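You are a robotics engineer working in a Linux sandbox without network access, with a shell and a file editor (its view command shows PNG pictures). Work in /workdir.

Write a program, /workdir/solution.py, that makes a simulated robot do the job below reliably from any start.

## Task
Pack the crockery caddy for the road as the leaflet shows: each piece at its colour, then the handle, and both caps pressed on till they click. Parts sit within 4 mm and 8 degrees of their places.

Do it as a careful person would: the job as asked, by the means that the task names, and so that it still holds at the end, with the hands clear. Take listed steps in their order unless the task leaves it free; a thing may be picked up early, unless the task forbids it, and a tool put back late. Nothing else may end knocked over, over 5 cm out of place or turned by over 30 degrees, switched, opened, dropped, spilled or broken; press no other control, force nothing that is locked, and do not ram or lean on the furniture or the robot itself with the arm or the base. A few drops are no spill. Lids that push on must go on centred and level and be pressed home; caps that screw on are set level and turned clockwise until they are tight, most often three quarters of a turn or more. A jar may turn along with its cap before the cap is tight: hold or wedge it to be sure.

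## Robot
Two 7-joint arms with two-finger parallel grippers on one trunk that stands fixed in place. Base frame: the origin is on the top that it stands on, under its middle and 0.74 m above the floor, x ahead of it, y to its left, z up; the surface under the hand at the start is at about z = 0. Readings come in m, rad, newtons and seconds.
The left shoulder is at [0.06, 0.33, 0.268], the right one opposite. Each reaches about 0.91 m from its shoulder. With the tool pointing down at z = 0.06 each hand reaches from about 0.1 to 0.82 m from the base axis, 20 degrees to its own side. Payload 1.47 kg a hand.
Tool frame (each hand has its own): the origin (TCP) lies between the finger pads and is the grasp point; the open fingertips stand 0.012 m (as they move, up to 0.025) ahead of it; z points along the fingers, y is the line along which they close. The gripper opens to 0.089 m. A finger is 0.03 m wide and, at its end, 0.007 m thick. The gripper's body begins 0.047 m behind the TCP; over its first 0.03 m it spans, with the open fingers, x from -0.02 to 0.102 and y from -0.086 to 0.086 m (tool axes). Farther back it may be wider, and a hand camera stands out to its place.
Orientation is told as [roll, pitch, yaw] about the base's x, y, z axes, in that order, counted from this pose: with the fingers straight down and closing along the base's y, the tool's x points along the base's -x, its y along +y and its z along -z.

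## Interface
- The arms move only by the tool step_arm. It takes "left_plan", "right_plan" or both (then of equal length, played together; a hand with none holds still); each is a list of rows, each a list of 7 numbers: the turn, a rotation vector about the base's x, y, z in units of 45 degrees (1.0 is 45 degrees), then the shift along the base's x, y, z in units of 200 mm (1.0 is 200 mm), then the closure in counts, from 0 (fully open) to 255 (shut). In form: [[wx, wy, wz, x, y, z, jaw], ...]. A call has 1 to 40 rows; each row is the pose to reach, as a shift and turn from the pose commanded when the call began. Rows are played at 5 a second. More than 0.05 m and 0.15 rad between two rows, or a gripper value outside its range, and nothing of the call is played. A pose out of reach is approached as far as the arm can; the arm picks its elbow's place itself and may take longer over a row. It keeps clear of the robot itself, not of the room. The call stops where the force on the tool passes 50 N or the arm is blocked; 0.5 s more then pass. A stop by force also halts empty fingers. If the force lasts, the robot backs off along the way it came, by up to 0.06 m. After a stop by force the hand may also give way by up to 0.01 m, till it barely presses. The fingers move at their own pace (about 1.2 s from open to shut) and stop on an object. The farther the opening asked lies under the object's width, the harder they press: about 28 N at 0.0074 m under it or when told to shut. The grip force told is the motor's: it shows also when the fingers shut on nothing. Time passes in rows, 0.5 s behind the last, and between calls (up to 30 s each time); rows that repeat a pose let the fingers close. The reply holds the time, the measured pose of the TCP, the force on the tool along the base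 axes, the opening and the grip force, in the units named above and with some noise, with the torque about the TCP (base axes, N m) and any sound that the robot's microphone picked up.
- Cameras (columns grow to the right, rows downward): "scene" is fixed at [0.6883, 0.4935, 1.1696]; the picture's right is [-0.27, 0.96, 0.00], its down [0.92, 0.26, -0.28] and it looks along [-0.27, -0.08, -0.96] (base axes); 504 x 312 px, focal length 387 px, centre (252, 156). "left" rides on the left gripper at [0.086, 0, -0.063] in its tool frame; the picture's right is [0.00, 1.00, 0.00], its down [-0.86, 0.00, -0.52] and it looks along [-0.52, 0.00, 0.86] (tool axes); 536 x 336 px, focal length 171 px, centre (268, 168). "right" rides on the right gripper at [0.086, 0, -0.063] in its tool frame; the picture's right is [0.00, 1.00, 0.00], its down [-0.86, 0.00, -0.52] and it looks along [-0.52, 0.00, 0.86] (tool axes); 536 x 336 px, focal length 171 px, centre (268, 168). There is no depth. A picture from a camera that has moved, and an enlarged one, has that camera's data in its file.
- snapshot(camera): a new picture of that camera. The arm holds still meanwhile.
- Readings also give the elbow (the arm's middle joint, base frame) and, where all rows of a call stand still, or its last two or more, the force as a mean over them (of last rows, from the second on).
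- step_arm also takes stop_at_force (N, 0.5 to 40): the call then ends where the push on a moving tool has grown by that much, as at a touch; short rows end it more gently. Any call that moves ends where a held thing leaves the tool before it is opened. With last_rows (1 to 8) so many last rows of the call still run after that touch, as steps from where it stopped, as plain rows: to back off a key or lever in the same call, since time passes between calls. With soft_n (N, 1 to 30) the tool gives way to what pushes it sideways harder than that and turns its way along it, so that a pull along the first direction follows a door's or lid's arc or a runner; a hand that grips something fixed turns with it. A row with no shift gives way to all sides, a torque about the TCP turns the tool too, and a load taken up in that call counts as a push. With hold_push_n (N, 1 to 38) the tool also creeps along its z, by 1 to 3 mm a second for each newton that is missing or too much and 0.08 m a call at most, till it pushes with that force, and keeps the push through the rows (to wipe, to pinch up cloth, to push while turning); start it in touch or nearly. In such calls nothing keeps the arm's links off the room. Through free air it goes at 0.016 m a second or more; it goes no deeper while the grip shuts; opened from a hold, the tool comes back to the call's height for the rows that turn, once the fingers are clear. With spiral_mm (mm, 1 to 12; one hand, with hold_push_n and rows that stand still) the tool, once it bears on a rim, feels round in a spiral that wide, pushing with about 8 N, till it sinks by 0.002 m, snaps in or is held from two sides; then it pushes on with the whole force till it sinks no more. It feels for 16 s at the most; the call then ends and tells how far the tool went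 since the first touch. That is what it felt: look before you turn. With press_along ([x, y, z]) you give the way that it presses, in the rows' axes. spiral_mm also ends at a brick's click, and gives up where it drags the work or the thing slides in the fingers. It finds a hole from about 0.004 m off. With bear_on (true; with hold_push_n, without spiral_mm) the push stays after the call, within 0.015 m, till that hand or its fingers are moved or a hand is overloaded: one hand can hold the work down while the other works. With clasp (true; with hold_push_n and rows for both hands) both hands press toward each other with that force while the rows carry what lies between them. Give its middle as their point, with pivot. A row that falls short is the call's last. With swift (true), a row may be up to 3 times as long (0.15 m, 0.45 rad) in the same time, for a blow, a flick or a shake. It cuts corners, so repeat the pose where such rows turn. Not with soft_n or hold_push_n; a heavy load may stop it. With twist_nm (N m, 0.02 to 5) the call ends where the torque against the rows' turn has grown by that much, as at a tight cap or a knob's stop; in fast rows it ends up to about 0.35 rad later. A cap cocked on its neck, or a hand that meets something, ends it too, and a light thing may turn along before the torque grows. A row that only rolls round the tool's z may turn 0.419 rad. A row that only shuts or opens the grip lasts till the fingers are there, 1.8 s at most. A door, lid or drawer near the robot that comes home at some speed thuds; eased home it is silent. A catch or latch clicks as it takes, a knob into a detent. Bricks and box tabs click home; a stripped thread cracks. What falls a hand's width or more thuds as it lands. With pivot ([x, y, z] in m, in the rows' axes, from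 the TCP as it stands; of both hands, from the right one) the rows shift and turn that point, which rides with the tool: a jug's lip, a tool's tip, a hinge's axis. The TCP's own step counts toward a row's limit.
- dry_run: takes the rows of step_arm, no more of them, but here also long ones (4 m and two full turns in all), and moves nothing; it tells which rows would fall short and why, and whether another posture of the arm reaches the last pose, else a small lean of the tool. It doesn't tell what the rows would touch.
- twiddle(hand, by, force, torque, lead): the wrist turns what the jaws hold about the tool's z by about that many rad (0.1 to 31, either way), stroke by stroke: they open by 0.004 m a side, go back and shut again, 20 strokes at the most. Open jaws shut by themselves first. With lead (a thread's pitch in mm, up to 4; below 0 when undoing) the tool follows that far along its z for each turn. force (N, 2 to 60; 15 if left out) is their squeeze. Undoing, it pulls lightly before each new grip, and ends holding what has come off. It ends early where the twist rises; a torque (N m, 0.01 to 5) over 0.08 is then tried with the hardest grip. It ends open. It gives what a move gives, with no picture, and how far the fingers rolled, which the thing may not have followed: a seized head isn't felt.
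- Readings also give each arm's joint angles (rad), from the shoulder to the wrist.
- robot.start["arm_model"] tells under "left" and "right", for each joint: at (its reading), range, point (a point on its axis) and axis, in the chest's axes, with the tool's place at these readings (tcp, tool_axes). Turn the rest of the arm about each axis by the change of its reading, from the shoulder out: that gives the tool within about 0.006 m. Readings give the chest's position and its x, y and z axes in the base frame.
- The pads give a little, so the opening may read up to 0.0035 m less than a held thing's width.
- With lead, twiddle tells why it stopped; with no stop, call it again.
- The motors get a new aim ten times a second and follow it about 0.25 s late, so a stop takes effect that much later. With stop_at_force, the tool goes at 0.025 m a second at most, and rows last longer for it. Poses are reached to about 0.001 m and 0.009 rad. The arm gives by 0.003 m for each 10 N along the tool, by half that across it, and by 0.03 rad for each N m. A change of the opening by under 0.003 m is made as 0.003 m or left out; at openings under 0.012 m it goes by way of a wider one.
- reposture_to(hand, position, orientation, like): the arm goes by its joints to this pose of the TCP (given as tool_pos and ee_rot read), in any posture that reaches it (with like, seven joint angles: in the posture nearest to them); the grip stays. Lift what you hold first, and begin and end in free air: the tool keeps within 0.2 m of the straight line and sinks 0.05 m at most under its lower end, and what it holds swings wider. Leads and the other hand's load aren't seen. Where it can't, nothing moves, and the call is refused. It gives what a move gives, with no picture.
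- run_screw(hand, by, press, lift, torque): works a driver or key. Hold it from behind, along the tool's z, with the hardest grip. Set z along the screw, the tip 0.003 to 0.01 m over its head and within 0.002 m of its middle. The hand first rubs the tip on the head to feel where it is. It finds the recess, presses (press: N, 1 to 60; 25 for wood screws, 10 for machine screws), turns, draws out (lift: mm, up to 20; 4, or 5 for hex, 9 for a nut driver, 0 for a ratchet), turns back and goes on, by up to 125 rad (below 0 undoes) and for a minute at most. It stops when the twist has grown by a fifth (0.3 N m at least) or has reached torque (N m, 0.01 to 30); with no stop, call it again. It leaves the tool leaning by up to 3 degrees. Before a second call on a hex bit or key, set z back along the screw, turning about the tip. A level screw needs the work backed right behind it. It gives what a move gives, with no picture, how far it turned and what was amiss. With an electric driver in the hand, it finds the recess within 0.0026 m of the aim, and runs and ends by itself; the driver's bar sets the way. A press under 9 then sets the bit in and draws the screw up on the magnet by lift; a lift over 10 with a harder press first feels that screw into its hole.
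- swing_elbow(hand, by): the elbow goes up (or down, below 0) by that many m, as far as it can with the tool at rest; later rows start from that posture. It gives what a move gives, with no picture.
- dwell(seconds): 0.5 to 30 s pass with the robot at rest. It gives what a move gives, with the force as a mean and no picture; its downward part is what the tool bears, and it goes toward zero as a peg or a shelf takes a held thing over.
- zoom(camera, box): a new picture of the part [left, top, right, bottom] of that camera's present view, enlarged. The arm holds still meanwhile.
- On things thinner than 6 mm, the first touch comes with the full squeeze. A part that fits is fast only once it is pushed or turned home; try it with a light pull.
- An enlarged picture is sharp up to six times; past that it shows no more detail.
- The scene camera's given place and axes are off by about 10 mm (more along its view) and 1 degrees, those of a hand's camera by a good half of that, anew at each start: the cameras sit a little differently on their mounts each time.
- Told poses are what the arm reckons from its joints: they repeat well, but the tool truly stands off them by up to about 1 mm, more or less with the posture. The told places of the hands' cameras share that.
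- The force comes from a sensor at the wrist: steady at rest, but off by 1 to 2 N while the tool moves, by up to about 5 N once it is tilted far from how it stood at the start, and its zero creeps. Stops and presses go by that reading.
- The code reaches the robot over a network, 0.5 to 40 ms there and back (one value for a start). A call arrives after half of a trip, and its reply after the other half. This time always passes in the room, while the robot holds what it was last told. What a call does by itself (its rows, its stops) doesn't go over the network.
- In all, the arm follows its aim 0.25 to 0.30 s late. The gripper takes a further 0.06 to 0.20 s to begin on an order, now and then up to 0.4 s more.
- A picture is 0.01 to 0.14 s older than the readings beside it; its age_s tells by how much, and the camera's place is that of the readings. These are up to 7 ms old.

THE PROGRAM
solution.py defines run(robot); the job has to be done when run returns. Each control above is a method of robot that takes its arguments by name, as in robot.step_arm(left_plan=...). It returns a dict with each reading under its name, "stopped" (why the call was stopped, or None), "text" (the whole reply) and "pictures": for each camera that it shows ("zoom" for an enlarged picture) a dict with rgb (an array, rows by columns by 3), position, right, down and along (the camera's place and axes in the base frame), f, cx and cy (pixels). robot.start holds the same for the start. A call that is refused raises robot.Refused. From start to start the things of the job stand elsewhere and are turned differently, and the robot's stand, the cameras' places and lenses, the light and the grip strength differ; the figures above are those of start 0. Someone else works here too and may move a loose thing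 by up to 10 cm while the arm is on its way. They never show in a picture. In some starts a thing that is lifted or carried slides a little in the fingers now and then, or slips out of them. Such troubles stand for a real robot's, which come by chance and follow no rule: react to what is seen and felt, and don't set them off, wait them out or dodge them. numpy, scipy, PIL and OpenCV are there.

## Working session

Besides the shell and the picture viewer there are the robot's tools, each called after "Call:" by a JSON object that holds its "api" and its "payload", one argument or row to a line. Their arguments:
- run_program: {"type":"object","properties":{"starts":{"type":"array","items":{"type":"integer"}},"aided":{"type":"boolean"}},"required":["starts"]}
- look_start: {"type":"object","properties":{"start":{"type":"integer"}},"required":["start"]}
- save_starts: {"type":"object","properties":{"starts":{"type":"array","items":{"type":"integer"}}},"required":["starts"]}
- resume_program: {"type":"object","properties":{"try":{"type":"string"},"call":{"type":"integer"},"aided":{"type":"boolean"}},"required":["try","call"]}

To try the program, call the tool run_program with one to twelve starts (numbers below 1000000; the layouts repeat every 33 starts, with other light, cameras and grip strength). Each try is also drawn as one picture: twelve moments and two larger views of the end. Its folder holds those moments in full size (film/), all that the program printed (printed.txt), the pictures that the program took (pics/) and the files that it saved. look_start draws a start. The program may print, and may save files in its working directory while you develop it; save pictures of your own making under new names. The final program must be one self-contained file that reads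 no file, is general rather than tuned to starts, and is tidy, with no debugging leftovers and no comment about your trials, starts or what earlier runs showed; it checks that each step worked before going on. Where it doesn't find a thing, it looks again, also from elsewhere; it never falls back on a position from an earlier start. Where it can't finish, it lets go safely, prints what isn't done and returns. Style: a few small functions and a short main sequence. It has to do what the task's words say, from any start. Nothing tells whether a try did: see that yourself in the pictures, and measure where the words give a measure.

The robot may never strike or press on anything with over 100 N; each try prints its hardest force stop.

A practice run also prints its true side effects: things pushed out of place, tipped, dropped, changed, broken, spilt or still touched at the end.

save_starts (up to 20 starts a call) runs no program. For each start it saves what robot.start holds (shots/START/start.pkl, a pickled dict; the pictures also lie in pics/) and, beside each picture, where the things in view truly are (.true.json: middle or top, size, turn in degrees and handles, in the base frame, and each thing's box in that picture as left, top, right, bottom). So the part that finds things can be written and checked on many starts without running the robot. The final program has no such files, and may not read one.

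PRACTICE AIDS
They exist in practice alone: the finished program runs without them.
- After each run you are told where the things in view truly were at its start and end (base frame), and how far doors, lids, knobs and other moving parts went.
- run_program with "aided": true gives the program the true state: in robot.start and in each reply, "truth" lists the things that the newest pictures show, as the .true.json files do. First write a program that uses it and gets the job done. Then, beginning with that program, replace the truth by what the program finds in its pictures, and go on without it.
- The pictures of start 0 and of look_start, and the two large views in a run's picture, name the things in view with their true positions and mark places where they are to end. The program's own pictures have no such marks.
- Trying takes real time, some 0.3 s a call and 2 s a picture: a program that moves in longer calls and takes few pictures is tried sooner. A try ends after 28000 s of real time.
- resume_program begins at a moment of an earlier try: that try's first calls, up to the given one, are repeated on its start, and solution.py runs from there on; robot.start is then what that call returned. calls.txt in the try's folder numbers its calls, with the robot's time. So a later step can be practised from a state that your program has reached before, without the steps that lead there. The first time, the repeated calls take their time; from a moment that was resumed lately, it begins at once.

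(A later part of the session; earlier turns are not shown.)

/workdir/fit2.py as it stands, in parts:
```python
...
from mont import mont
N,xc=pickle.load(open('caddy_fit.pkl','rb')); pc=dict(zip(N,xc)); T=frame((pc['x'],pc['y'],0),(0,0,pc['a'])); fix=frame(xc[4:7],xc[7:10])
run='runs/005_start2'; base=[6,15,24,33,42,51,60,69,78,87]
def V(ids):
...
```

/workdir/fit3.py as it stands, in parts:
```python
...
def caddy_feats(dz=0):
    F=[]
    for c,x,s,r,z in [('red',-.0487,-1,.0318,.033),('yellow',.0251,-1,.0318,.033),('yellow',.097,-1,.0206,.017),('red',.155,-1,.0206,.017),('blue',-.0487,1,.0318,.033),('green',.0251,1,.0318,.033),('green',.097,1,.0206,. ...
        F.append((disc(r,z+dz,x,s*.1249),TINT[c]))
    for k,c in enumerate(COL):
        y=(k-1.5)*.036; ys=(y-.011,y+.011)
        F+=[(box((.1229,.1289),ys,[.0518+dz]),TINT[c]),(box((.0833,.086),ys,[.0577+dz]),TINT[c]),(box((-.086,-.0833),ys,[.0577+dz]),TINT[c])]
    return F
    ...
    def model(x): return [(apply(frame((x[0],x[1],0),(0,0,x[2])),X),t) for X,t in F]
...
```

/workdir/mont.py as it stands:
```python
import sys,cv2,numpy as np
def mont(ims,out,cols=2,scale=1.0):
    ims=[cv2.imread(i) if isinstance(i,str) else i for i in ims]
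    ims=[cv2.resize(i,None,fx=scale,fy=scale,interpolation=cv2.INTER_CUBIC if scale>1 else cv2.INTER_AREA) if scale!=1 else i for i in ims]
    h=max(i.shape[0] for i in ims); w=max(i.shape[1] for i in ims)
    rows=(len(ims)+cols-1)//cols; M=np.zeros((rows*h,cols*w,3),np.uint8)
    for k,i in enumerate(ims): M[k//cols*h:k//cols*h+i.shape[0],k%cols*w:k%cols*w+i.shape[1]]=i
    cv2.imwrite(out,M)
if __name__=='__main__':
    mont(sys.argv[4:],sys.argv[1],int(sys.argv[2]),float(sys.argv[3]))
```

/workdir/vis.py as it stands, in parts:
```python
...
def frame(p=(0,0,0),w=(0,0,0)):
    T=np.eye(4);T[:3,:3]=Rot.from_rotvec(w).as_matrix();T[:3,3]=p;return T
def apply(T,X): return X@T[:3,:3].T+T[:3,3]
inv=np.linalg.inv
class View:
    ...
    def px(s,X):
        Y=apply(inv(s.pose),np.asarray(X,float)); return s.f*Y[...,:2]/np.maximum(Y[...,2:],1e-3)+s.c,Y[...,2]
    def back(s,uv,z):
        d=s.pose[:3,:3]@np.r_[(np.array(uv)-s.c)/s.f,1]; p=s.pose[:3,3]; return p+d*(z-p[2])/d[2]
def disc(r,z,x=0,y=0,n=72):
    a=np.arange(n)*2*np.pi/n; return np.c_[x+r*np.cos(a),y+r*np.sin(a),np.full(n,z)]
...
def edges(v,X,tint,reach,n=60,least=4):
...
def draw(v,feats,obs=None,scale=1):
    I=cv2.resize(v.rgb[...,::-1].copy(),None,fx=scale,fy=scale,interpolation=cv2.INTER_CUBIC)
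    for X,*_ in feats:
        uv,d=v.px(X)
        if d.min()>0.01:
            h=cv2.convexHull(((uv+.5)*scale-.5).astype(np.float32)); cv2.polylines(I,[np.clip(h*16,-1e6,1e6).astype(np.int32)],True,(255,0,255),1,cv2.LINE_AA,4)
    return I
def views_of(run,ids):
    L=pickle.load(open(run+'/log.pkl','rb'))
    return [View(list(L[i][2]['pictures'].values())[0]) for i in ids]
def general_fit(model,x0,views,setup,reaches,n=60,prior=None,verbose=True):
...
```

View /workdir/v/a.png

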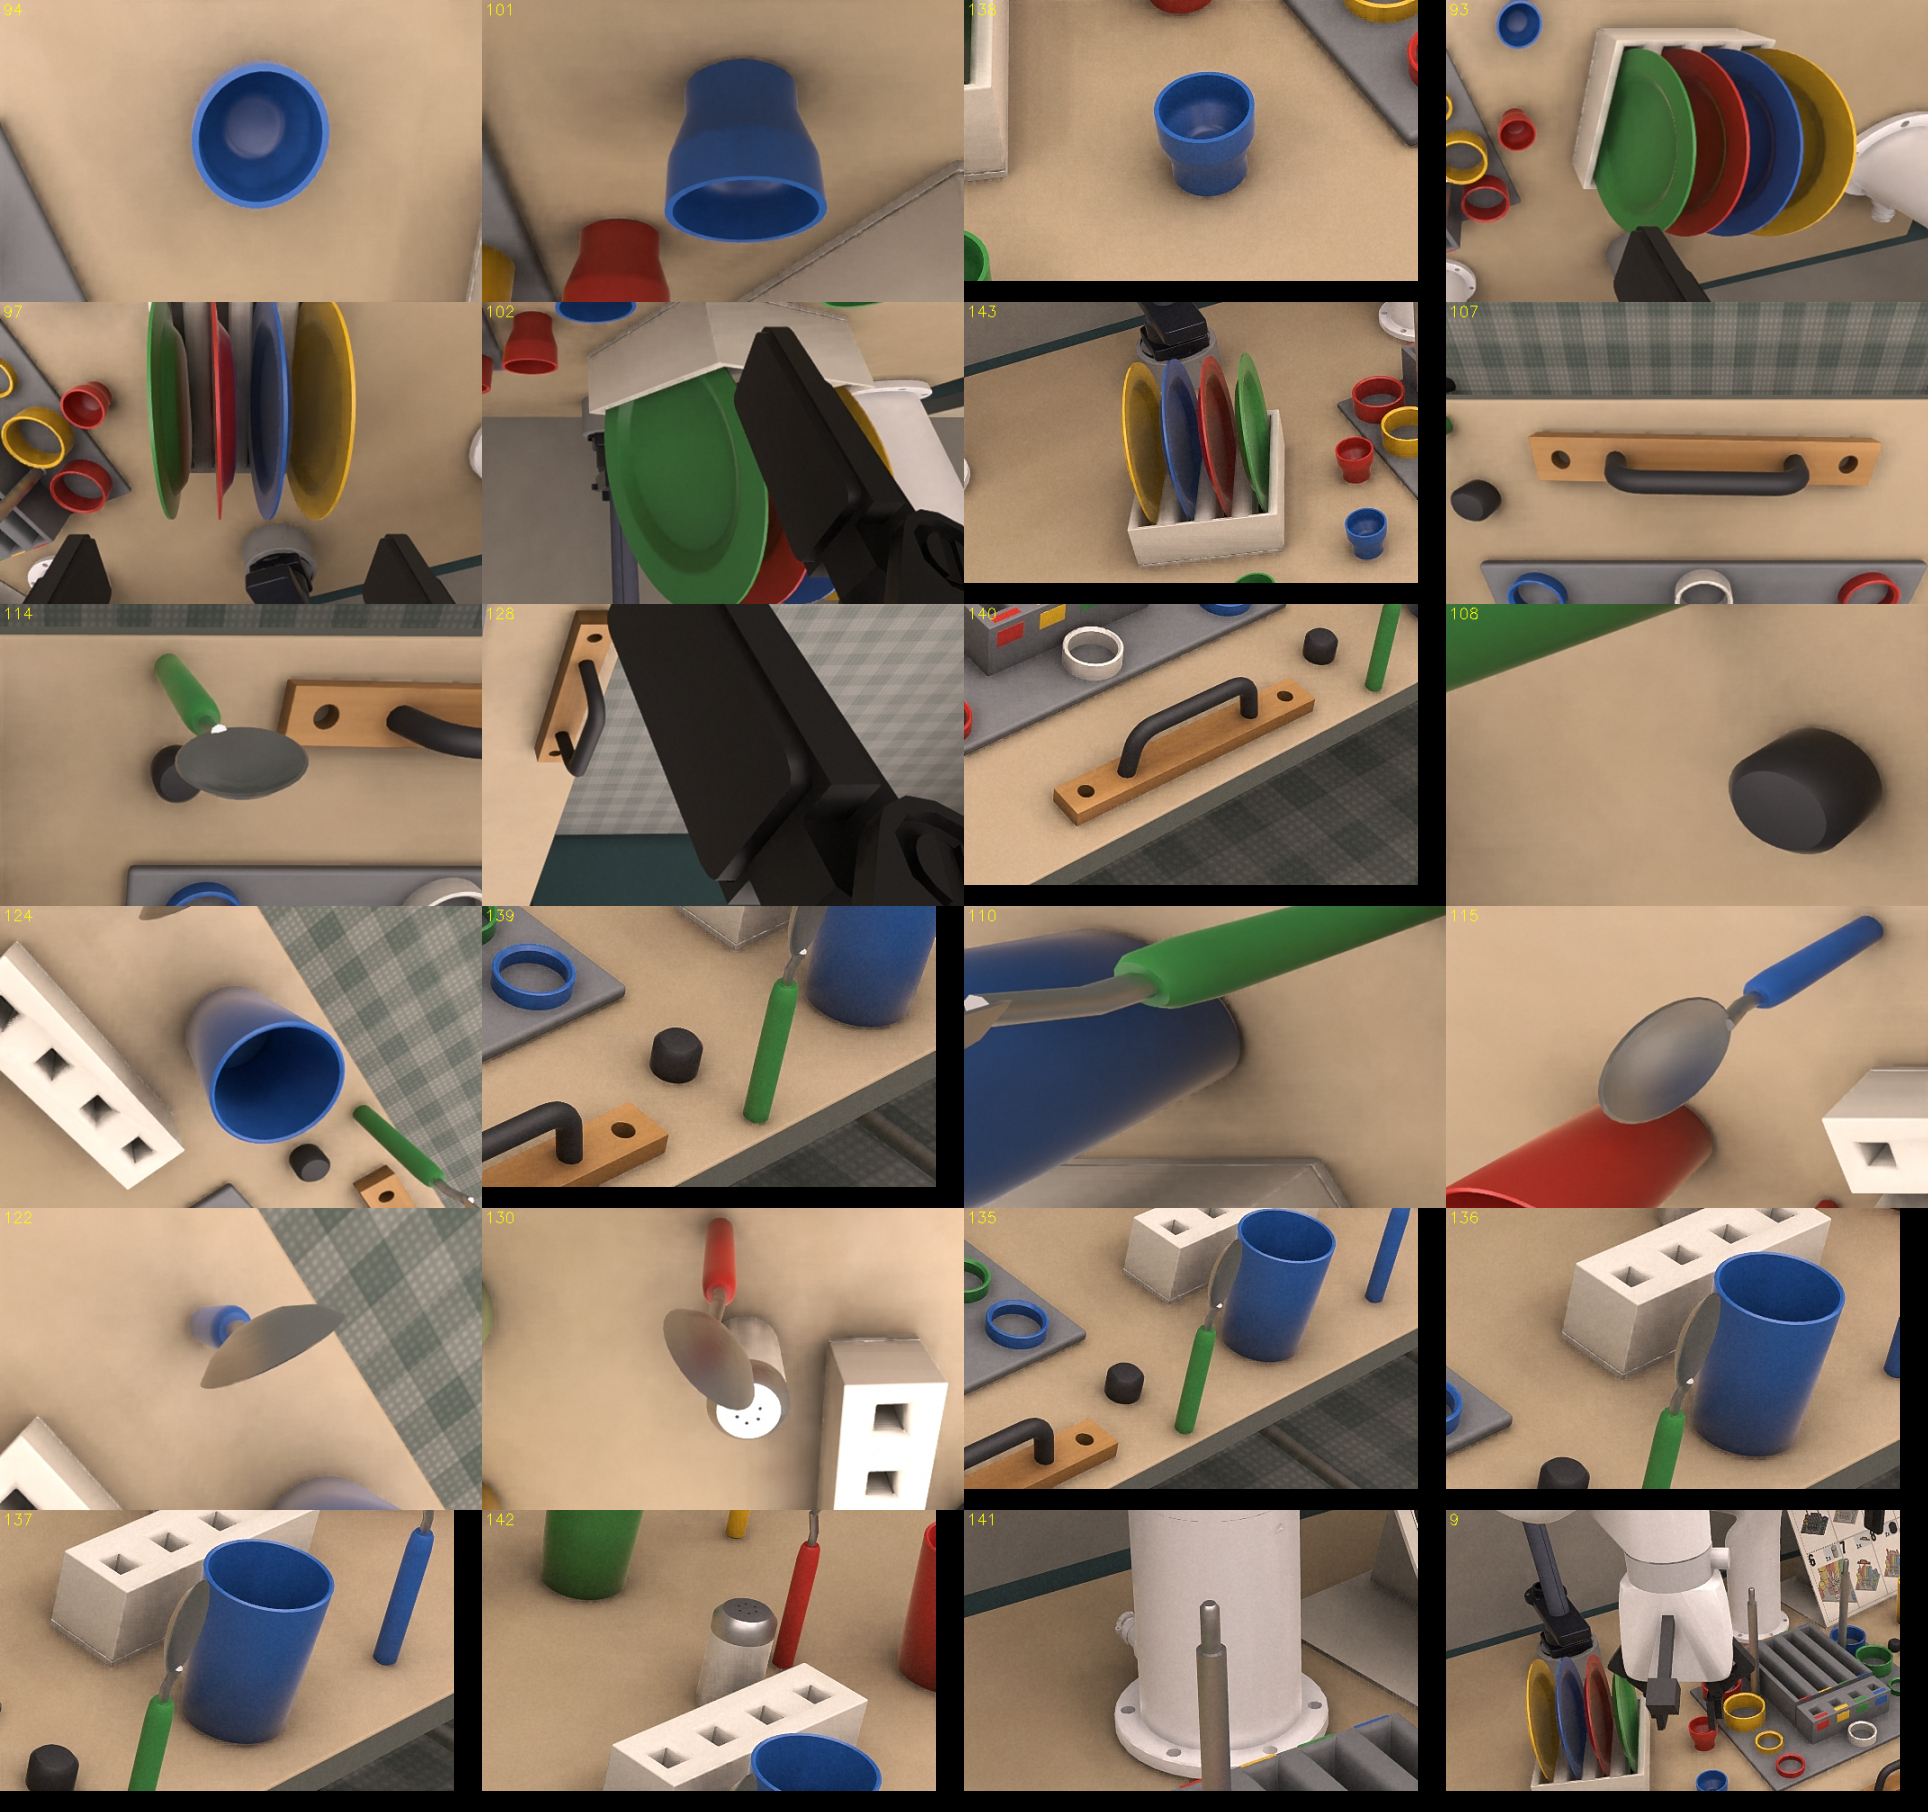

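```bash
cd /workdir && cat > fit4.py <<'E'
from vis import *
from mont import mont
import json
run='runs/004_start16'
L=pickle.load(open(run+'/log.pkl','rb'))
x,xs=pickle.load(open('cal16.pkl','rb'))
fix=frame(x[3:6],x[6:9]); sfix=frame(xs[:3],xs[3:])
ids=[i for i,l in enumerate(L) if l[0] in('snapshot','zoom') and l[1]['camera']=='left']
sid=[i for i,l in enumerate(L) if l[0] in('snapshot','zoom') and l[1]['camera']=='scene']
def V(ids):
    out=[]
    for i in ids:
        v=View(list(L[i][2]['pictures'].values())[0]); v.fix=fix if L[i][1]['camera']=='left' else sfix; v.id=i; out.append(v)
    return out
T={}
for c in ('scene','left','right'):
    for t in json.load(open(f'shots/16/pics/000_{c}.true.json'))['things']: T[t['name']]=t
def seeing(P,minres=0):
    o=[]
    for v in V(ids):
        uv,d=v.px(np.array(P))
        if d>0.02 and 20<uv[0]<516 and 20<uv[1]<316 and v.f/d>minres: o.append((v.f/d,v))
    return [v for r,v in sorted(o,key=lambda a:-a[0])]
if __name__=='__main__':
    print(x,xs,ids,sid)
    for n,t in T.items(): print(n,t['centre'],t['yaw'],[v.id for v in seeing(t['centre'],1200)])
E
python3 fit4.py
```

```text
[ 0.269   0.2987  0.0046 -0.0023 -0.0034  0.0055 -0.0076  0.     -0.0011] [ 0.0048  0.0029 -0.0059 -0.001  -0.0136 -0.0105] [29, 30, 31, 32, 33, 34, 36, 37, 38, 39, 40, 41, 43, 44, 45, 46, 47, 48, 50, 51, 52, 53, 54, 55, 57, 58, 59, 60, 61, 62, 64, 65, 66, 67, 68, 69, 71, 72, 73, 74, 75, 76, 78, 79, 80, 81, 82, 83, 85, 86, 87, 88, 89, 90, 92, 93, 94, 96, 97, 100, 101, 102, 106, 107, 108, 109, 110, 113, 114, 115, 116, 117, 118, 120, 121, 122, 123, 124, 125, 127, 128, 129, 130, 131, 132, 134, 146, 147, 148] [3, 5, 7, 9, 135, 136, 137, 138, 139, 140, 141, 142, 143, 144, 145]
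red picnic plate [0.268, -0.036, 0.089] 66.0 [102, 97]
red picnic cup [0.413, 0.807, 0.043] 107.0 [115]
red egg cup [0.305, 0.099, 0.019] 177.0 [101, 53, 46, 32, 39, 102]
red picnic spoon [0.358, 0.735, 0.073] -131.0 [132, 123, 130, 118, 116]
yellow picnic plate [0.239, -0.102, 0.089] 66.0 [97, 102]
yellow picnic cup [0.202, 0.585, 0.043] 162.0 []
yellow egg cup [0.419, -0.181, 0.019] -18.0 []
yellow picnic spoon [0.236, 0.827, 0.073] 135.0 [116]
green picnic plate [0.283, -0.003, 0.089] 66.0 [102, 97]
green picnic cup [0.224, 0.706, 0.043] -106.0 [116]
green egg cup [0.435, -0.071, 0.019] -135.0 []
green picnic spoon [0.547, 0.454, 0.073] 12.0 [110, 114, 109, 121, 117, 124, 128, 80, 106, 131]
blue picnic plate [0.254, -0.069, 0.089] 66.0 [102, 97]
blue picnic cup [0.511, 0.562, 0.043] -131.0 [129, 124, 117, 131]
blue egg cup [0.413, 0.057, 0.019] 178.0 [101, 94, 74, 67, 60, 53, 46, 39, 32]
blue picnic spoon [0.523, 0.661, 0.073] -105.0 [122, 115, 129, 131]
```

```bash
cd /workdir && cat > fit5.py <<'E'
from fit4 import *
def fit(P0,mk,vs,reaches=[.004,.003,.002,.001,.001],pr=30,show=None):
    M=list(P0); model=lambda x:mk(**dict(zip(M,x)))
    x,_=general_fit(model,np.array(list(P0.values())),vs,lambda x:0,reaches,prior=np.full(len(M),pr),verbose=False)
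    print({k:round(float(a),4) for k,a in zip(M,x)})
    return [draw(v,model(x)) for v in vs[:show or 4]]
ims=[]
B=TINT['blue']
ims+=fit(dict(x=.413,y=.057,r=.021,z=.038,rf=.015,z0=0),lambda x,y,r,z,rf,z0:[(disc(r,z,x,y),B),(disc(rf,z0,x,y),B)],V([101,94,74,67,60,53,46,39,32]))
ims+=fit(dict(x=.511,y=.562,r=.03,z=.085,rf=.025),lambda x,y,r,z,rf:[(np.r_[disc(r,z,x,y),disc(rf,0,x,y)],B),(disc(r,z,x,y),B)],V([129,124,117,131,113,120]))
p=V([108])[0].back((410,205),.009);print(p)
ims+=fit(dict(x=p[0],y=p[1],r=.011,z=.017,rt=.009,zc=.014),lambda x,y,r,z,rt,zc:[(np.r_[disc(r,0,x,y),disc(r,zc,x,y),disc(rt,z,x,y)],TINT['black'])],V([108,124,107,109,121,80,83,106,127,120]))
v=V([107])[0];a=v.back((128,175),.008);b=v.back((448,180),.008);print(a,b);m=(a+b)/2
def handle(x,y,a,l,w,h,d,r,za,ra,la):
    F=[(box((-w,w),(-l,l),(0,h)),(1,0,-1))]+[(disc(r,h,0,s*d),TINT['black']) for s in(-1,1)]
    t=np.arange(24)*np.pi/12
    F+=[(np.r_[np.c_[ra*np.cos(t),0*t-la,za+ra*np.sin(t)],np.c_[ra*np.cos(t),0*t+la,za+ra*np.sin(t)]],TINT['black'])]
    return [(apply(frame((x,y,0),(0,0,a)),X),t) for X,t in F]
ims+=fit(dict(x=m[0],y=m[1],a=0,l=.1,w=.013,h=.008,d=.084,r=.0055,za=.04,ra=.006,la=.04),handle,V([107,114,106,128,127,113,109,57,58,50,51,43,44]))
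mont(ims,'v/a.png',4,.9)
E
python3 fit5.py
```

```text
{'x': 0.4155, 'y': 0.0566, 'r': 0.0213, 'z': 0.0379, 'rf': 0.0156, 'z0': 0.0011}
{'x': 0.5109, 'y': 0.5628, 'r': 0.0301, 'z': 0.0838, 'rf': 0.0258}
[0.503  0.4441 0.009 ]
{'x': 0.5016, 'y': 0.4473, 'r': 0.0114, 'z': 0.0156, 'rt': 0.0102, 'zc': 0.0139}
[0.5286 0.3868 0.008 ] [0.5262 0.2151 0.008 ]
{'x': 0.5286, 'y': 0.3018, 'a': -0.0147, 'l': 0.0999, 'w': 0.0127, 'h': 0.0115, 'd': 0.0842, 'r': 0.0051, 'za': 0.044, 'ra': 0.0057, 'la': 0.04}
```

View /workdir/v/a.png

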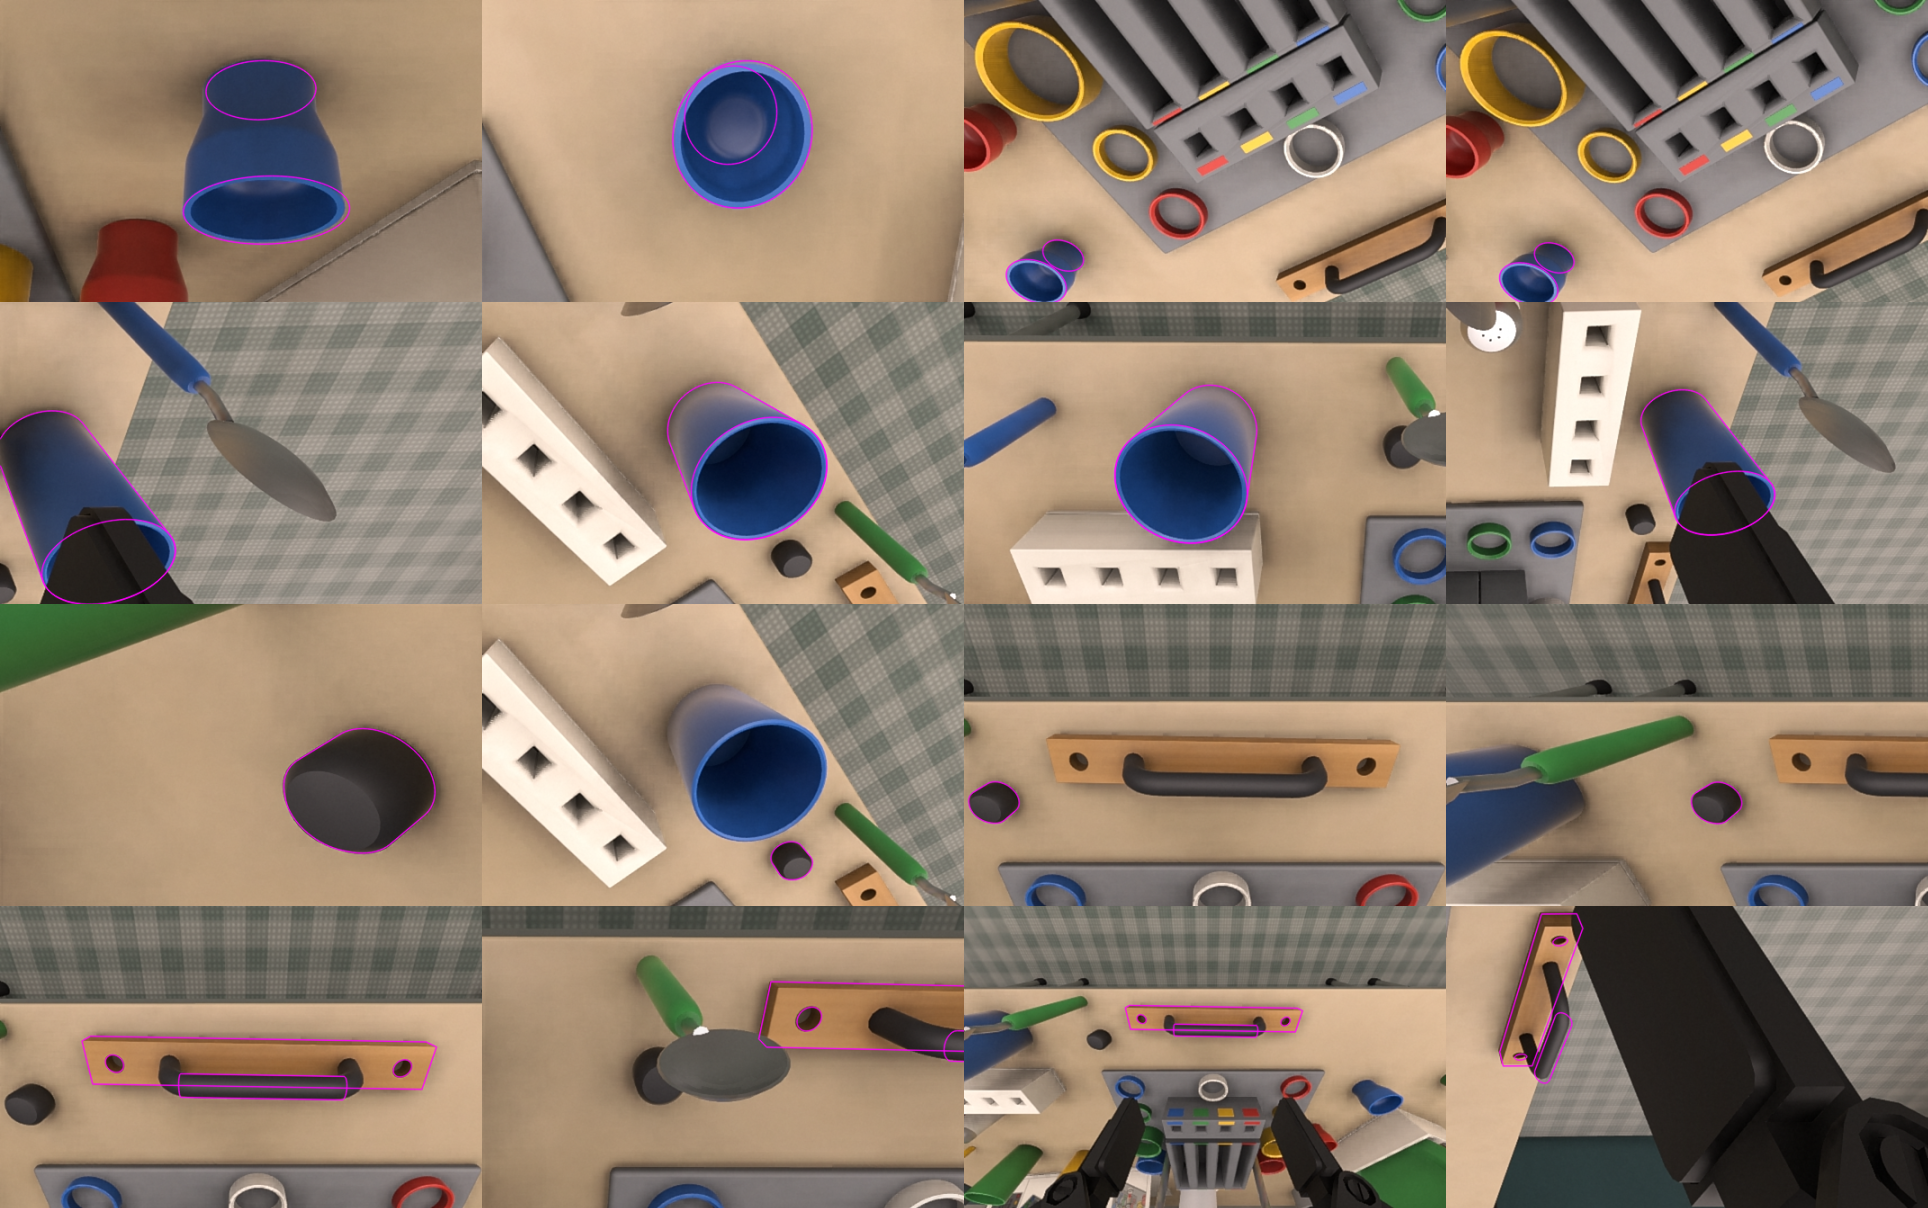

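```bash
cd /workdir && cat > fit6.py <<'E'
from vis import *
from fit3 import caddy_feats
def study(run,ids,x0,groups):
    vs=views_of(run,ids); F0=caddy_feats()
    for v in vs: v.fix=frame(x0[3:6],x0[6:9])
    F=[(apply(frame((x0[0],x0[1],0),(0,0,x0[2])),X),t) for X,t in F0]
    obs=[(n,v,k,e) for n,v in enumerate(vs) for k,(X,t) in enumerate(F) if (e:=edges(v,X,t,.002,30)) is not None and len(e[0])]
    G=sorted({tuple(v.told[:3,3].round(4)) for v in vs}); gi=[G.index(tuple(v.told[:3,3].round(4))) for v in vs]
    def res(x,mode):
        out=[];T=frame((x[0],x[1],x[11] if 'z' in mode else 0),(0,0,x[2]));fx=frame(x[3:6],x[6:9])
        P=[inv((frame(x[12+3*gi[n]:15+3*gi[n]]) if 'p' in mode else np.eye(4))@v.told@fx)@T for n,v in enumerate(vs)]
        for n,v,k,(i,j,t,nr,uv,b) in obs:
            X=F0[k][0];Y=apply(P[n],X[i]*(1-t)+X[j]*t);u=Y[:,:2]/Y[:,2:]
            u=u*(1+(x[9] if 'f' in mode else 0)+(x[10]*(u**2).sum(1,keepdims=True) if 'k' in mode else 0))
            out.append(((v.f*u+v.c-uv)*nr).sum(1)*Y[:,2]/v.f*1000)
        out.append(x[9:12]*1);out.append(x[12:]*500)
        return np.concatenate(out)
    for mode in ['','f','fk','z','fkz','p','fkp']:
        s=least_squares(res,np.r_[x0,0,0,0,np.zeros(3*len(G) if 'p' in mode else 0)],args=(mode,),loss='cauchy',f_scale=.3,x_scale=1e-3,max_nfev=10)
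        print(mode,np.median(abs(s.fun)).round(3),round(s.cost),s.x[:12], (s.x[12:]*1000).round(1).tolist())
x,xs=pickle.load(open('cal16.pkl','rb'))
study('runs/004_start16',[30,31,32,79,80,81,82,83,86,87,88,89,90,93,107,114,106,92,96,113,120,127],x,0)
N,xc=pickle.load(open('caddy_fit.pkl','rb')); print(dict(zip(N,xc.round(4).tolist())))
base=[6,15,24,33,42,51,60,69,78,87]
pc=dict(zip(N,xc))
study('runs/005_start2',[b+k for b in base for k in (0,1)],np.r_[pc['x'],pc['y'],pc['a'],xc[4:10]],0)
E
python3 fit6.py
```

```text
 0.274 449 [ 0.2689  0.2987  0.0046 -0.0022 -0.0036  0.0055 -0.0079  0.     -0.0011  0.      0.      0.    ] []
f 0.271 449 [ 0.2689  0.2988  0.0044 -0.0022 -0.0037  0.0049 -0.0082 -0.     -0.0009  0.0017  0.      0.    ] []
fk 0.277 447 [ 0.269   0.2988  0.0043 -0.0025 -0.0037  0.0061 -0.0082  0.0006 -0.0007 -0.0007 -0.0016  0.    ] []
z 0.276 444 [ 0.2688  0.2988  0.0047 -0.002  -0.0034  0.0045 -0.0081 -0.0002 -0.0013  0.      0.      0.001 ] []
fkz 0.271 442 [ 0.2689  0.2988  0.0047 -0.0023 -0.0036  0.0043 -0.0087  0.0003 -0.0012  0.0012 -0.0012  0.001 ] []
p 0.216 396 [ 0.269   0.2998  0.0002 -0.0019 -0.0031  0.0061 -0.0071 -0.0001  0.0033 -0.     -0.     -0.    ] [-0.2, -0.0, -0.3, -0.3, -0.3, -0.0, -0.1, 0.3, 2.2, -0.1, 0.7, 0.2, 0.7, 0.2, 0.5, 0.0, -0.1, 0.4, -0.0, 1.3, -0.5, 2.4, -0.6, -0.4, -0.1, -0.1, 0.1, 1.2, -1.7, -1.2]
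fkp 0.219 395 [ 0.2689  0.3001 -0.0005 -0.0018 -0.0029  0.0075 -0.0065 -0.0003  0.0039 -0.0038 -0.001  -0.    ] [-0.2, -0.1, -0.4, -0.3, -0.4, -0.1, -0.2, 2.2, 0.9, -0.1, 1.0, 0.1, 0.8, 0.2, 0.3, 0.1, -0.1, 0.4, -0.2, 1.6, -0.6, 2.3, -0.6, -0.5, 0.1, 0.1, 0.3, 1.0, -1.7, -1.5]
{'x': 0.2524, 'y': 0.2998, 'a': -0.0004, 'z': -0.0, 'c0': 0.006, 'c1': 0.0041, 'c2': 0.0091, 'c3': 0.0066, 'c4': -0.0024, 'c5': -0.0007, 'ry': 0.1248, 'xa': -0.0324, 'xb': 0.0414, 'xc': 0.1133, 'xd': 0.1711, 'xw': 0.1733, 'rb': 0.0318, 'rs': 0.0206, 'rw': 0.0212, 'zb': 0.0331, 'zs': 0.0171, 'zw': 0.0215, 'pitch': 0.036, 'tx0': 0.1391, 'tx1': 0.1451, 'tw': 0.011, 'tz': 0.0518, 'ux0': 0.0997, 'ux1': 0.1022, 'uz': 0.0577, 'vx0': -0.0699, 'vx1': -0.067, 'bx0': -0.0711, 'bx1': 0.1977, 'by': 0.1643, 'bz': 0.0065}
 1.205 107 [ 0.2528  0.2992  0.0025  0.0048  0.004   0.0087  0.0069  0.0025 -0.0031  0.      0.      0.    ] []
f 1.187 106 [ 0.2527  0.2992  0.0024  0.0053  0.0042  0.0105  0.0076  0.0015 -0.0036 -0.0053  0.      0.    ] []
fk 1.192 106 [ 0.2527  0.2992  0.0024  0.0054  0.0041  0.0109  0.0073  0.0012 -0.0037 -0.0061 -0.001   0.    ] []
z 1.17 107 [ 0.2529  0.2992  0.0025  0.0048  0.0043  0.0083  0.0071  0.0024 -0.0033  0.      0.      0.0005] []
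fkz 1.167 106 [ 0.2529  0.2993  0.0021  0.0049  0.0049  0.0094  0.0084  0.0022 -0.0032 -0.0046  0.0021  0.0008] []
p 0.944 101 [ 0.2527  0.2998 -0.0001  0.0057  0.0034  0.0091  0.0056 -0.002  -0.0009 -0.     -0.     -0.    ] [-1.7, 0.7, -0.3, 0.1, -0.3, -1.4, 1.4, -0.1, 0.2, -0.1, -0.1, 0.4, 0.4, -0.3, 0.1, -0.1, 0.1, 0.2, 0.2, 0.0, 0.4, -0.2, 0.4, -0.4, 0.2, -0.5, 1.3, -0.3, -0.1, -0.1, 0.7, -1.6, 1.3, -1.1, 0.3, -1.1, -0.3, -1.1, -0.4, -0.1, 0.4, 0.2, 1.0, 0.5, -0.2]
fkp 0.96 101 [ 0.2526  0.2999 -0.0014  0.0056  0.0038  0.0151  0.0072 -0.002   0.0002 -0.0153 -0.0069  0.    ] [-1.8, 0.5, -0.4, 0.1, -0.3, -1.5, 1.3, -0.1, 0.0, -0.1, -0.2, 0.2, 0.3, -0.1, 0.1, -0.2, 0.0, -0.0, 0.2, 0.2, 0.6, -0.1, 0.7, 0.0, 0.2, -0.7, 1.6, 0.0, -0.2, 0.4, 1.0, -1.6, 1.9, -2.0, 0.3, -1.9, -0.7, -0.7, -0.3, -0.4, 0.5, 0.1, 0.2, 0.4, -0.4]
```

```bash
cd /workdir && python3 - <<'E'
import pickle,numpy as np,json
np.set_printoptions(precision=3,suppress=True,linewidth=200)
L=pickle.load(open('runs/004_start16/log.pkl','rb'))
for i in range(76,100):
    n,k,r=L[i]; p=list((r.get('pictures')or{}).values())
    print(i,n,r.get('clock'),r.get('left_tool_pos'),r.get('left_ee_rot'),p and (p[0]['position'],p[0]['along'],p[0].get('age_s')))
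print(L[84][2]['text'])
for s in range(20):
    st=pickle.load(open(f'shots/{s}/start.pkl','rb'))
    print(s,np.array(st['left_tool_pos']),np.array(st['left_ee_rot']),np.array(st['left_joint angles']).round(1),np.array(st['right_tool_pos']),np.array(st['right_joint angles']).round(1))
E
```

```text
76 zoom None None None (array([0.324, 0.439, 0.4  ]), array([ 0.458, -0.174, -0.872]), 0.026)
77 step_arm 56.1 [0.3594, 0.2003, 0.3289] [0.0, 0.3, 1.586] []
78 snapshot None None None (array([0.36 , 0.136, 0.414]), array([-0.005,  0.238, -0.971]), 0.045)
79 zoom None None None (array([0.36 , 0.136, 0.414]), array([-0.005,  0.238, -0.971]), 0.022)
80 zoom None None None (array([0.36 , 0.136, 0.414]), array([-0.005,  0.238, -0.971]), 0.022)
81 zoom None None None (array([0.36 , 0.136, 0.414]), array([-0.005,  0.238, -0.971]), 0.032)
82 zoom None None None (array([0.36 , 0.136, 0.414]), array([-0.005,  0.238, -0.971]), 0.052)
83 zoom None None None (array([0.36 , 0.136, 0.414]), array([-0.005,  0.238, -0.971]), 0.052)
84 step_arm 58.5 [0.4206, 0.31, 0.3006] [0.0, 0.304, 0.686] []
85 snapshot None None None (array([0.371, 0.27 , 0.386]), array([ 0.184,  0.149, -0.972]), 0.03)
86 zoom None None None (array([0.371, 0.27 , 0.386]), array([ 0.184,  0.149, -0.972]), 0.04)
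87 zoom None None None (array([0.371, 0.27 , 0.386]), array([ 0.184,  0.149, -0.972]), 0.027)
88 zoom None None None (array([0.371, 0.27 , 0.386]), array([ 0.184,  0.149, -0.972]), 0.027)
89 zoom None None None (array([0.371, 0.27 , 0.386]), array([ 0.184,  0.149, -0.972]), 0.037)
90 zoom None None None (array([0.371, 0.27 , 0.386]), array([ 0.184,  0.149, -0.972]), 0.047)
91 step_arm 62.7 [0.3999, 0.1002, 0.2797] [0.004, -0.005, 2.728] []
92 snapshot None None None (array([0.478, 0.065, 0.342]), array([-0.478,  0.204, -0.854]), 0.043)
93 zoom None None None (array([0.478, 0.065, 0.342]), array([-0.478,  0.204, -0.854]), 0.053)
94 zoom None None None (array([0.478, 0.065, 0.342]), array([-0.478,  0.204, -0.854]), 0.03)
95 step_arm 64.7 [0.2802, -0.0506, 0.2603] [-0.002, -0.004, 2.73] []
96 snapshot None None None (array([ 0.359, -0.085,  0.323]), array([-0.476,  0.207, -0.855]), 0.05)
97 zoom None None None (array([ 0.359, -0.085,  0.323]), array([-0.476,  0.207, -0.855]), 0.027)
98 step_arm 67.1 [0.4998, 0.0708, 0.2598] [-0.002, -0.396, -3.14] []
99 step_arm 68.8 [0.4998, 0.0697, 0.1001] [-0.002, -0.398, -3.133] []
clock: 58.5
left_tool_pos: [0.4206, 0.31, 0.3006]
left_ee_rot: [0.0, 0.304, 0.686]
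left_ft_force: [0.2, 0.1, -0.3]
left_mean force: [0.31, 0.41, -0.1]
left_wrist_torque: [-0.03, 0.03, 0.0]
left_width: 0.0888
left_gripper_force: 0.1
left_joint angles: [1.382, -0.653, -1.112, 2.014, -0.307, 1.609, -2.033]
left_elbow: [0.0758, 0.4959, 0.5149]
right_tool_pos: [0.2881, -0.5843, 0.3319]
right_ee_rot: [0.004, -0.049, -2.434]
right_ft_force: [0.6, -0.1, -0.1]
right_mean force: [0.46, 0.12, 0.08]
right_wrist_torque: [0.01, 0.09, 0.0]
right_width: 0.0888
right_gripper_force: 0.0
right_joint angles: [0.389, -0.796, -0.791, 2.145, -0.576, 1.639, -0.96]
right_elbow: [-0.0961, -0.4339, 0.4991]
left joints allow a turn about the tool's z of: [1.92, -5.585]
chest position: [-0.0001, -0.0, 0.2682]
chest axes: [[1.0, 0.0, 0.0], [0.0, 1.0, 0.0], [0.0, 0.0, 1.0]]
hardest press of base, trunk or arm so far: 111 N
stops so far: 24
0 [0.068 0.73  0.288] [0.002 0.002 0.   ] [-1.5 -0.3 -0.   2.1 -0.   1.3  1.6] [0.462 0.027 0.321] [ 0.6  0.2  0.1  1.5 -0.   1.4 -2.4]
1 [0.328 0.503 0.362] [0.    0.    0.003] [-1.  -0.6  0.3  2.1  0.2  1.5  2.4] [0.388 0.054 0.349] [ 0.8  0.1  0.1  1.6 -0.   1.5 -2.3]
2 [0.069 0.731 0.297] [-0.002  0.    -0.002] [-1.5 -0.3 -0.   2.1 -0.   1.3  1.6] [0.456 0.08  0.297] [ 0.5  0.3  0.4  1.4 -0.1  1.4 -2.2]
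3 [0.068 0.73  0.316] [0.    0.    0.002] [-1.5 -0.3 -0.   2.1 -0.   1.3  1.6] [0.462 0.005 0.281] [ 0.5  0.2  0.2  1.7 -0.   1.3 -2.4]
4 [0.068 0.731 0.362] [0. 0. 0.] [-1.5 -0.3 -0.1  1.9 -0.   1.5  1.6] [ 0.549 -0.331  0.216] [ 1.8 -0.7 -1.6  1.9 -0.7  1.3 -2.6]
5 [0.374 0.52  0.303] [0. 0. 0.] [-0.8 -0.4  0.2  2.2  0.1  1.3  2.5] [0.389 0.044 0.31 ] [ 0.8  0.1  0.1  1.7 -0.   1.3 -2.3]
6 [0.068 0.73  0.358] [-0.002  0.     0.002] [-1.5 -0.3 -0.   1.9 -0.   1.5  1.6] [0.388 0.053 0.337] [ 0.8  0.1  0.1  1.6 -0.   1.4 -2.3]
7 [0.084 0.73  0.362] [0. 0. 0.] [-1.5 -0.3 -0.   1.9 -0.   1.5  1.6] [ 0.541 -0.003  0.256] [ 0.3  0.4  0.4  1.5 -0.2  1.3 -2.4]
8 [0.068 0.73  0.308] [0. 0. 0.] [-1.5 -0.3 -0.   2.1 -0.   1.3  1.6] [0.387 0.068 0.311] [ 0.8  0.1  0.1  1.7 -0.   1.4 -2.2]
9 [0.369 0.524 0.338] [0.    0.    0.002] [-0.8 -0.4  0.2  2.1  0.1  1.4  2.5] [0.459 0.065 0.257] [ 0.7  0.3  0.1  1.6 -0.   1.3 -2.3]
10 [0.094 0.729 0.282] [ 0.     0.    -0.002] [-1.5 -0.3 -0.   2.2 -0.   1.2  1.7] [0.461 0.041 0.345] [ 0.7  0.2  0.1  1.4 -0.   1.5 -2.4]
11 [0.341 0.506 0.29 ] [-0.002  0.     0.   ] [-1.  -0.5  0.3  2.3  0.2  1.3  2.4] [0.457 0.072 0.265] [ 0.4  0.3  0.4  1.5 -0.1  1.3 -2.3]
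12 [0.379 0.517 0.296] [0. 0. 0.] [-0.8 -0.4  0.2  2.2  0.1  1.3  2.5] [0.498 0.013 0.268] [ 0.4  0.3  0.3  1.6 -0.1  1.3 -2.4]
13 [0.069 0.73  0.313] [0.001 0.    0.   ] [-1.5 -0.3 -0.   2.1 -0.   1.3  1.6] [0.462 0.03  0.319] [ 0.6  0.2  0.1  1.5 -0.   1.4 -2.4]
14 [0.068 0.731 0.363] [0.002 0.    0.   ] [-1.5 -0.3 -0.   1.9 -0.   1.5  1.6] [0.462 0.027 0.305] [ 0.6  0.2  0.1  1.6 -0.   1.4 -2.4]
15 [0.372 0.496 0.346] [0.    0.    0.002] [-0.9 -0.4  0.3  2.1  0.1  1.5  2.5] [0.463 0.005 0.303] [ 0.5  0.2  0.2  1.6 -0.   1.4 -2.4]
16 [0.394 0.368 0.333] [ 0.002 -0.001  0.002] [ 1.  -0.8 -0.7  2.2 -0.5  1.6 -2.7] [0.462 0.029 0.318] [ 0.6  0.2  0.1  1.5 -0.   1.4 -2.4]
17 [0.095 0.729 0.317] [-0.002  0.     0.   ] [-1.5 -0.3 -0.   2.1 -0.   1.3  1.7] [ 0.462 -0.021  0.355] [ 0.4  0.1  0.2  1.5 -0.   1.5 -2.5]
18 [0.093 0.729 0.342] [0. 0. 0.] [-1.4 -0.3 -0.   2.  -0.   1.4  1.7] [0.462 0.026 0.287] [ 0.6  0.2  0.1  1.6 -0.   1.3 -2.4]
19 [0.068 0.73  0.355] [0. 0. 0.] [-1.5 -0.3 -0.   1.9 -0.   1.5  1.6] [0.389 0.033 0.275] [ 0.7  0.   0.1  1.9  0.   1.2 -2.3]
```

```bash
cd /workdir && cat > fit7.py <<'E'
from fit4 import *
def fit(P0,mk,vs,reaches=[.004,.003,.002,.001,.001],pr=30,show=None):
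    M=list(P0); model=lambda x:mk(**dict(zip(M,x)))
    x,_=general_fit(model,np.array(list(P0.values())),vs,lambda x:0,reaches,prior=np.full(len(M),pr),verbose=False)
    print({k:round(float(a),4) for k,a in zip(M,x)})
    return [draw(v,model(x)) for v in vs[:show or 4]]
print(L[94][2]['pictures']['zoom']['position'].tolist(),L[94][2]['pictures']['zoom']['along'].tolist())
ims=[]
t=np.arange(40)*np.pi/20
def spoon(c):
    def f(x,y,a,r,h,bx,bz,bw,bl,bt):
        bowl=np.concatenate([np.c_[0*t+bx+bt*(1-k*k),bw*k*np.cos(t),bz+bl*k*np.sin(t)] for k in (1,.8,.55,.2)])
        return [(apply(frame((x,y,0),(0,0,a)),X),tt) for X,tt in [(np.r_[disc(r,0),disc(r,h)],TINT[c]),(bowl,None)]]
    return f
for c,ids_,sg in [('blue',[122,115,129,131,113,120,127],1),('green',[110,114,117,124,109,121,128],1),('red',[132,123,130,118,116],1)]:
  for sg in (1,-1):
    tr=T[c+' picnic spoon']; print(tr['centre'],np.radians(tr['yaw']).round(3))
    ims+=fit(dict(x=tr['centre'][0],y=tr['centre'][1],a=np.radians(tr['yaw']),r=.0055,h=.083,bx=-.002*sg,bz=.124,bw=.016,bl=.022,bt=.005*sg),spoon(c),V(ids_))
mont(ims,'v/a.png',4,.9)
E
python3 fit7.py
```

```text
[0.4785, 0.0653, 0.3424] [-0.4785, 0.2043, -0.8541]
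[0.523, 0.661, 0.073] -1.833
{'x': 0.523, 'y': 0.6627, 'a': -1.8296, 'r': 0.0056, 'h': 0.0758, 'bx': 0.0034, 'bz': 0.1214, 'bw': 0.0162, 'bl': 0.024, 'bt': 0.0028}
[0.523, 0.661, 0.073] -1.833
{'x': 0.523, 'y': 0.6627, 'a': -1.8293, 'r': 0.0056, 'h': 0.0756, 'bx': 0.0034, 'bz': 0.1214, 'bw': 0.0162, 'bl': 0.024, 'bt': -0.0072}
[0.547, 0.454, 0.073] 0.209
{'x': 0.5475, 'y': 0.4546, 'a': 0.325, 'r': 0.0058, 'h': 0.0753, 'bx': -0.0006, 'bz': 0.1248, 'bw': 0.0167, 'bl': 0.0249, 'bt': 0.0045}
[0.547, 0.454, 0.073] 0.209
{'x': 0.5475, 'y': 0.4546, 'a': 0.2336, 'r': 0.0058, 'h': 0.0767, 'bx': 0.0033, 'bz': 0.1214, 'bw': 0.0158, 'bl': 0.0245, 'bt': -0.0074}
[0.358, 0.735, 0.073] -2.286
{'x': 0.3565, 'y': 0.7365, 'a': -2.1931, 'r': 0.0058, 'h': 0.0757, 'bx': -0.0008, 'bz': 0.1294, 'bw': 0.017, 'bl': 0.0235, 'bt': 0.0082}
[0.358, 0.735, 0.073] -2.286
{'x': 0.3566, 'y': 0.7364, 'a': -2.2752, 'r': 0.0058, 'h': 0.076, 'bx': 0.0035, 'bz': 0.1215, 'bw': 0.016, 'bl': 0.0243, 'bt': -0.0074}
```

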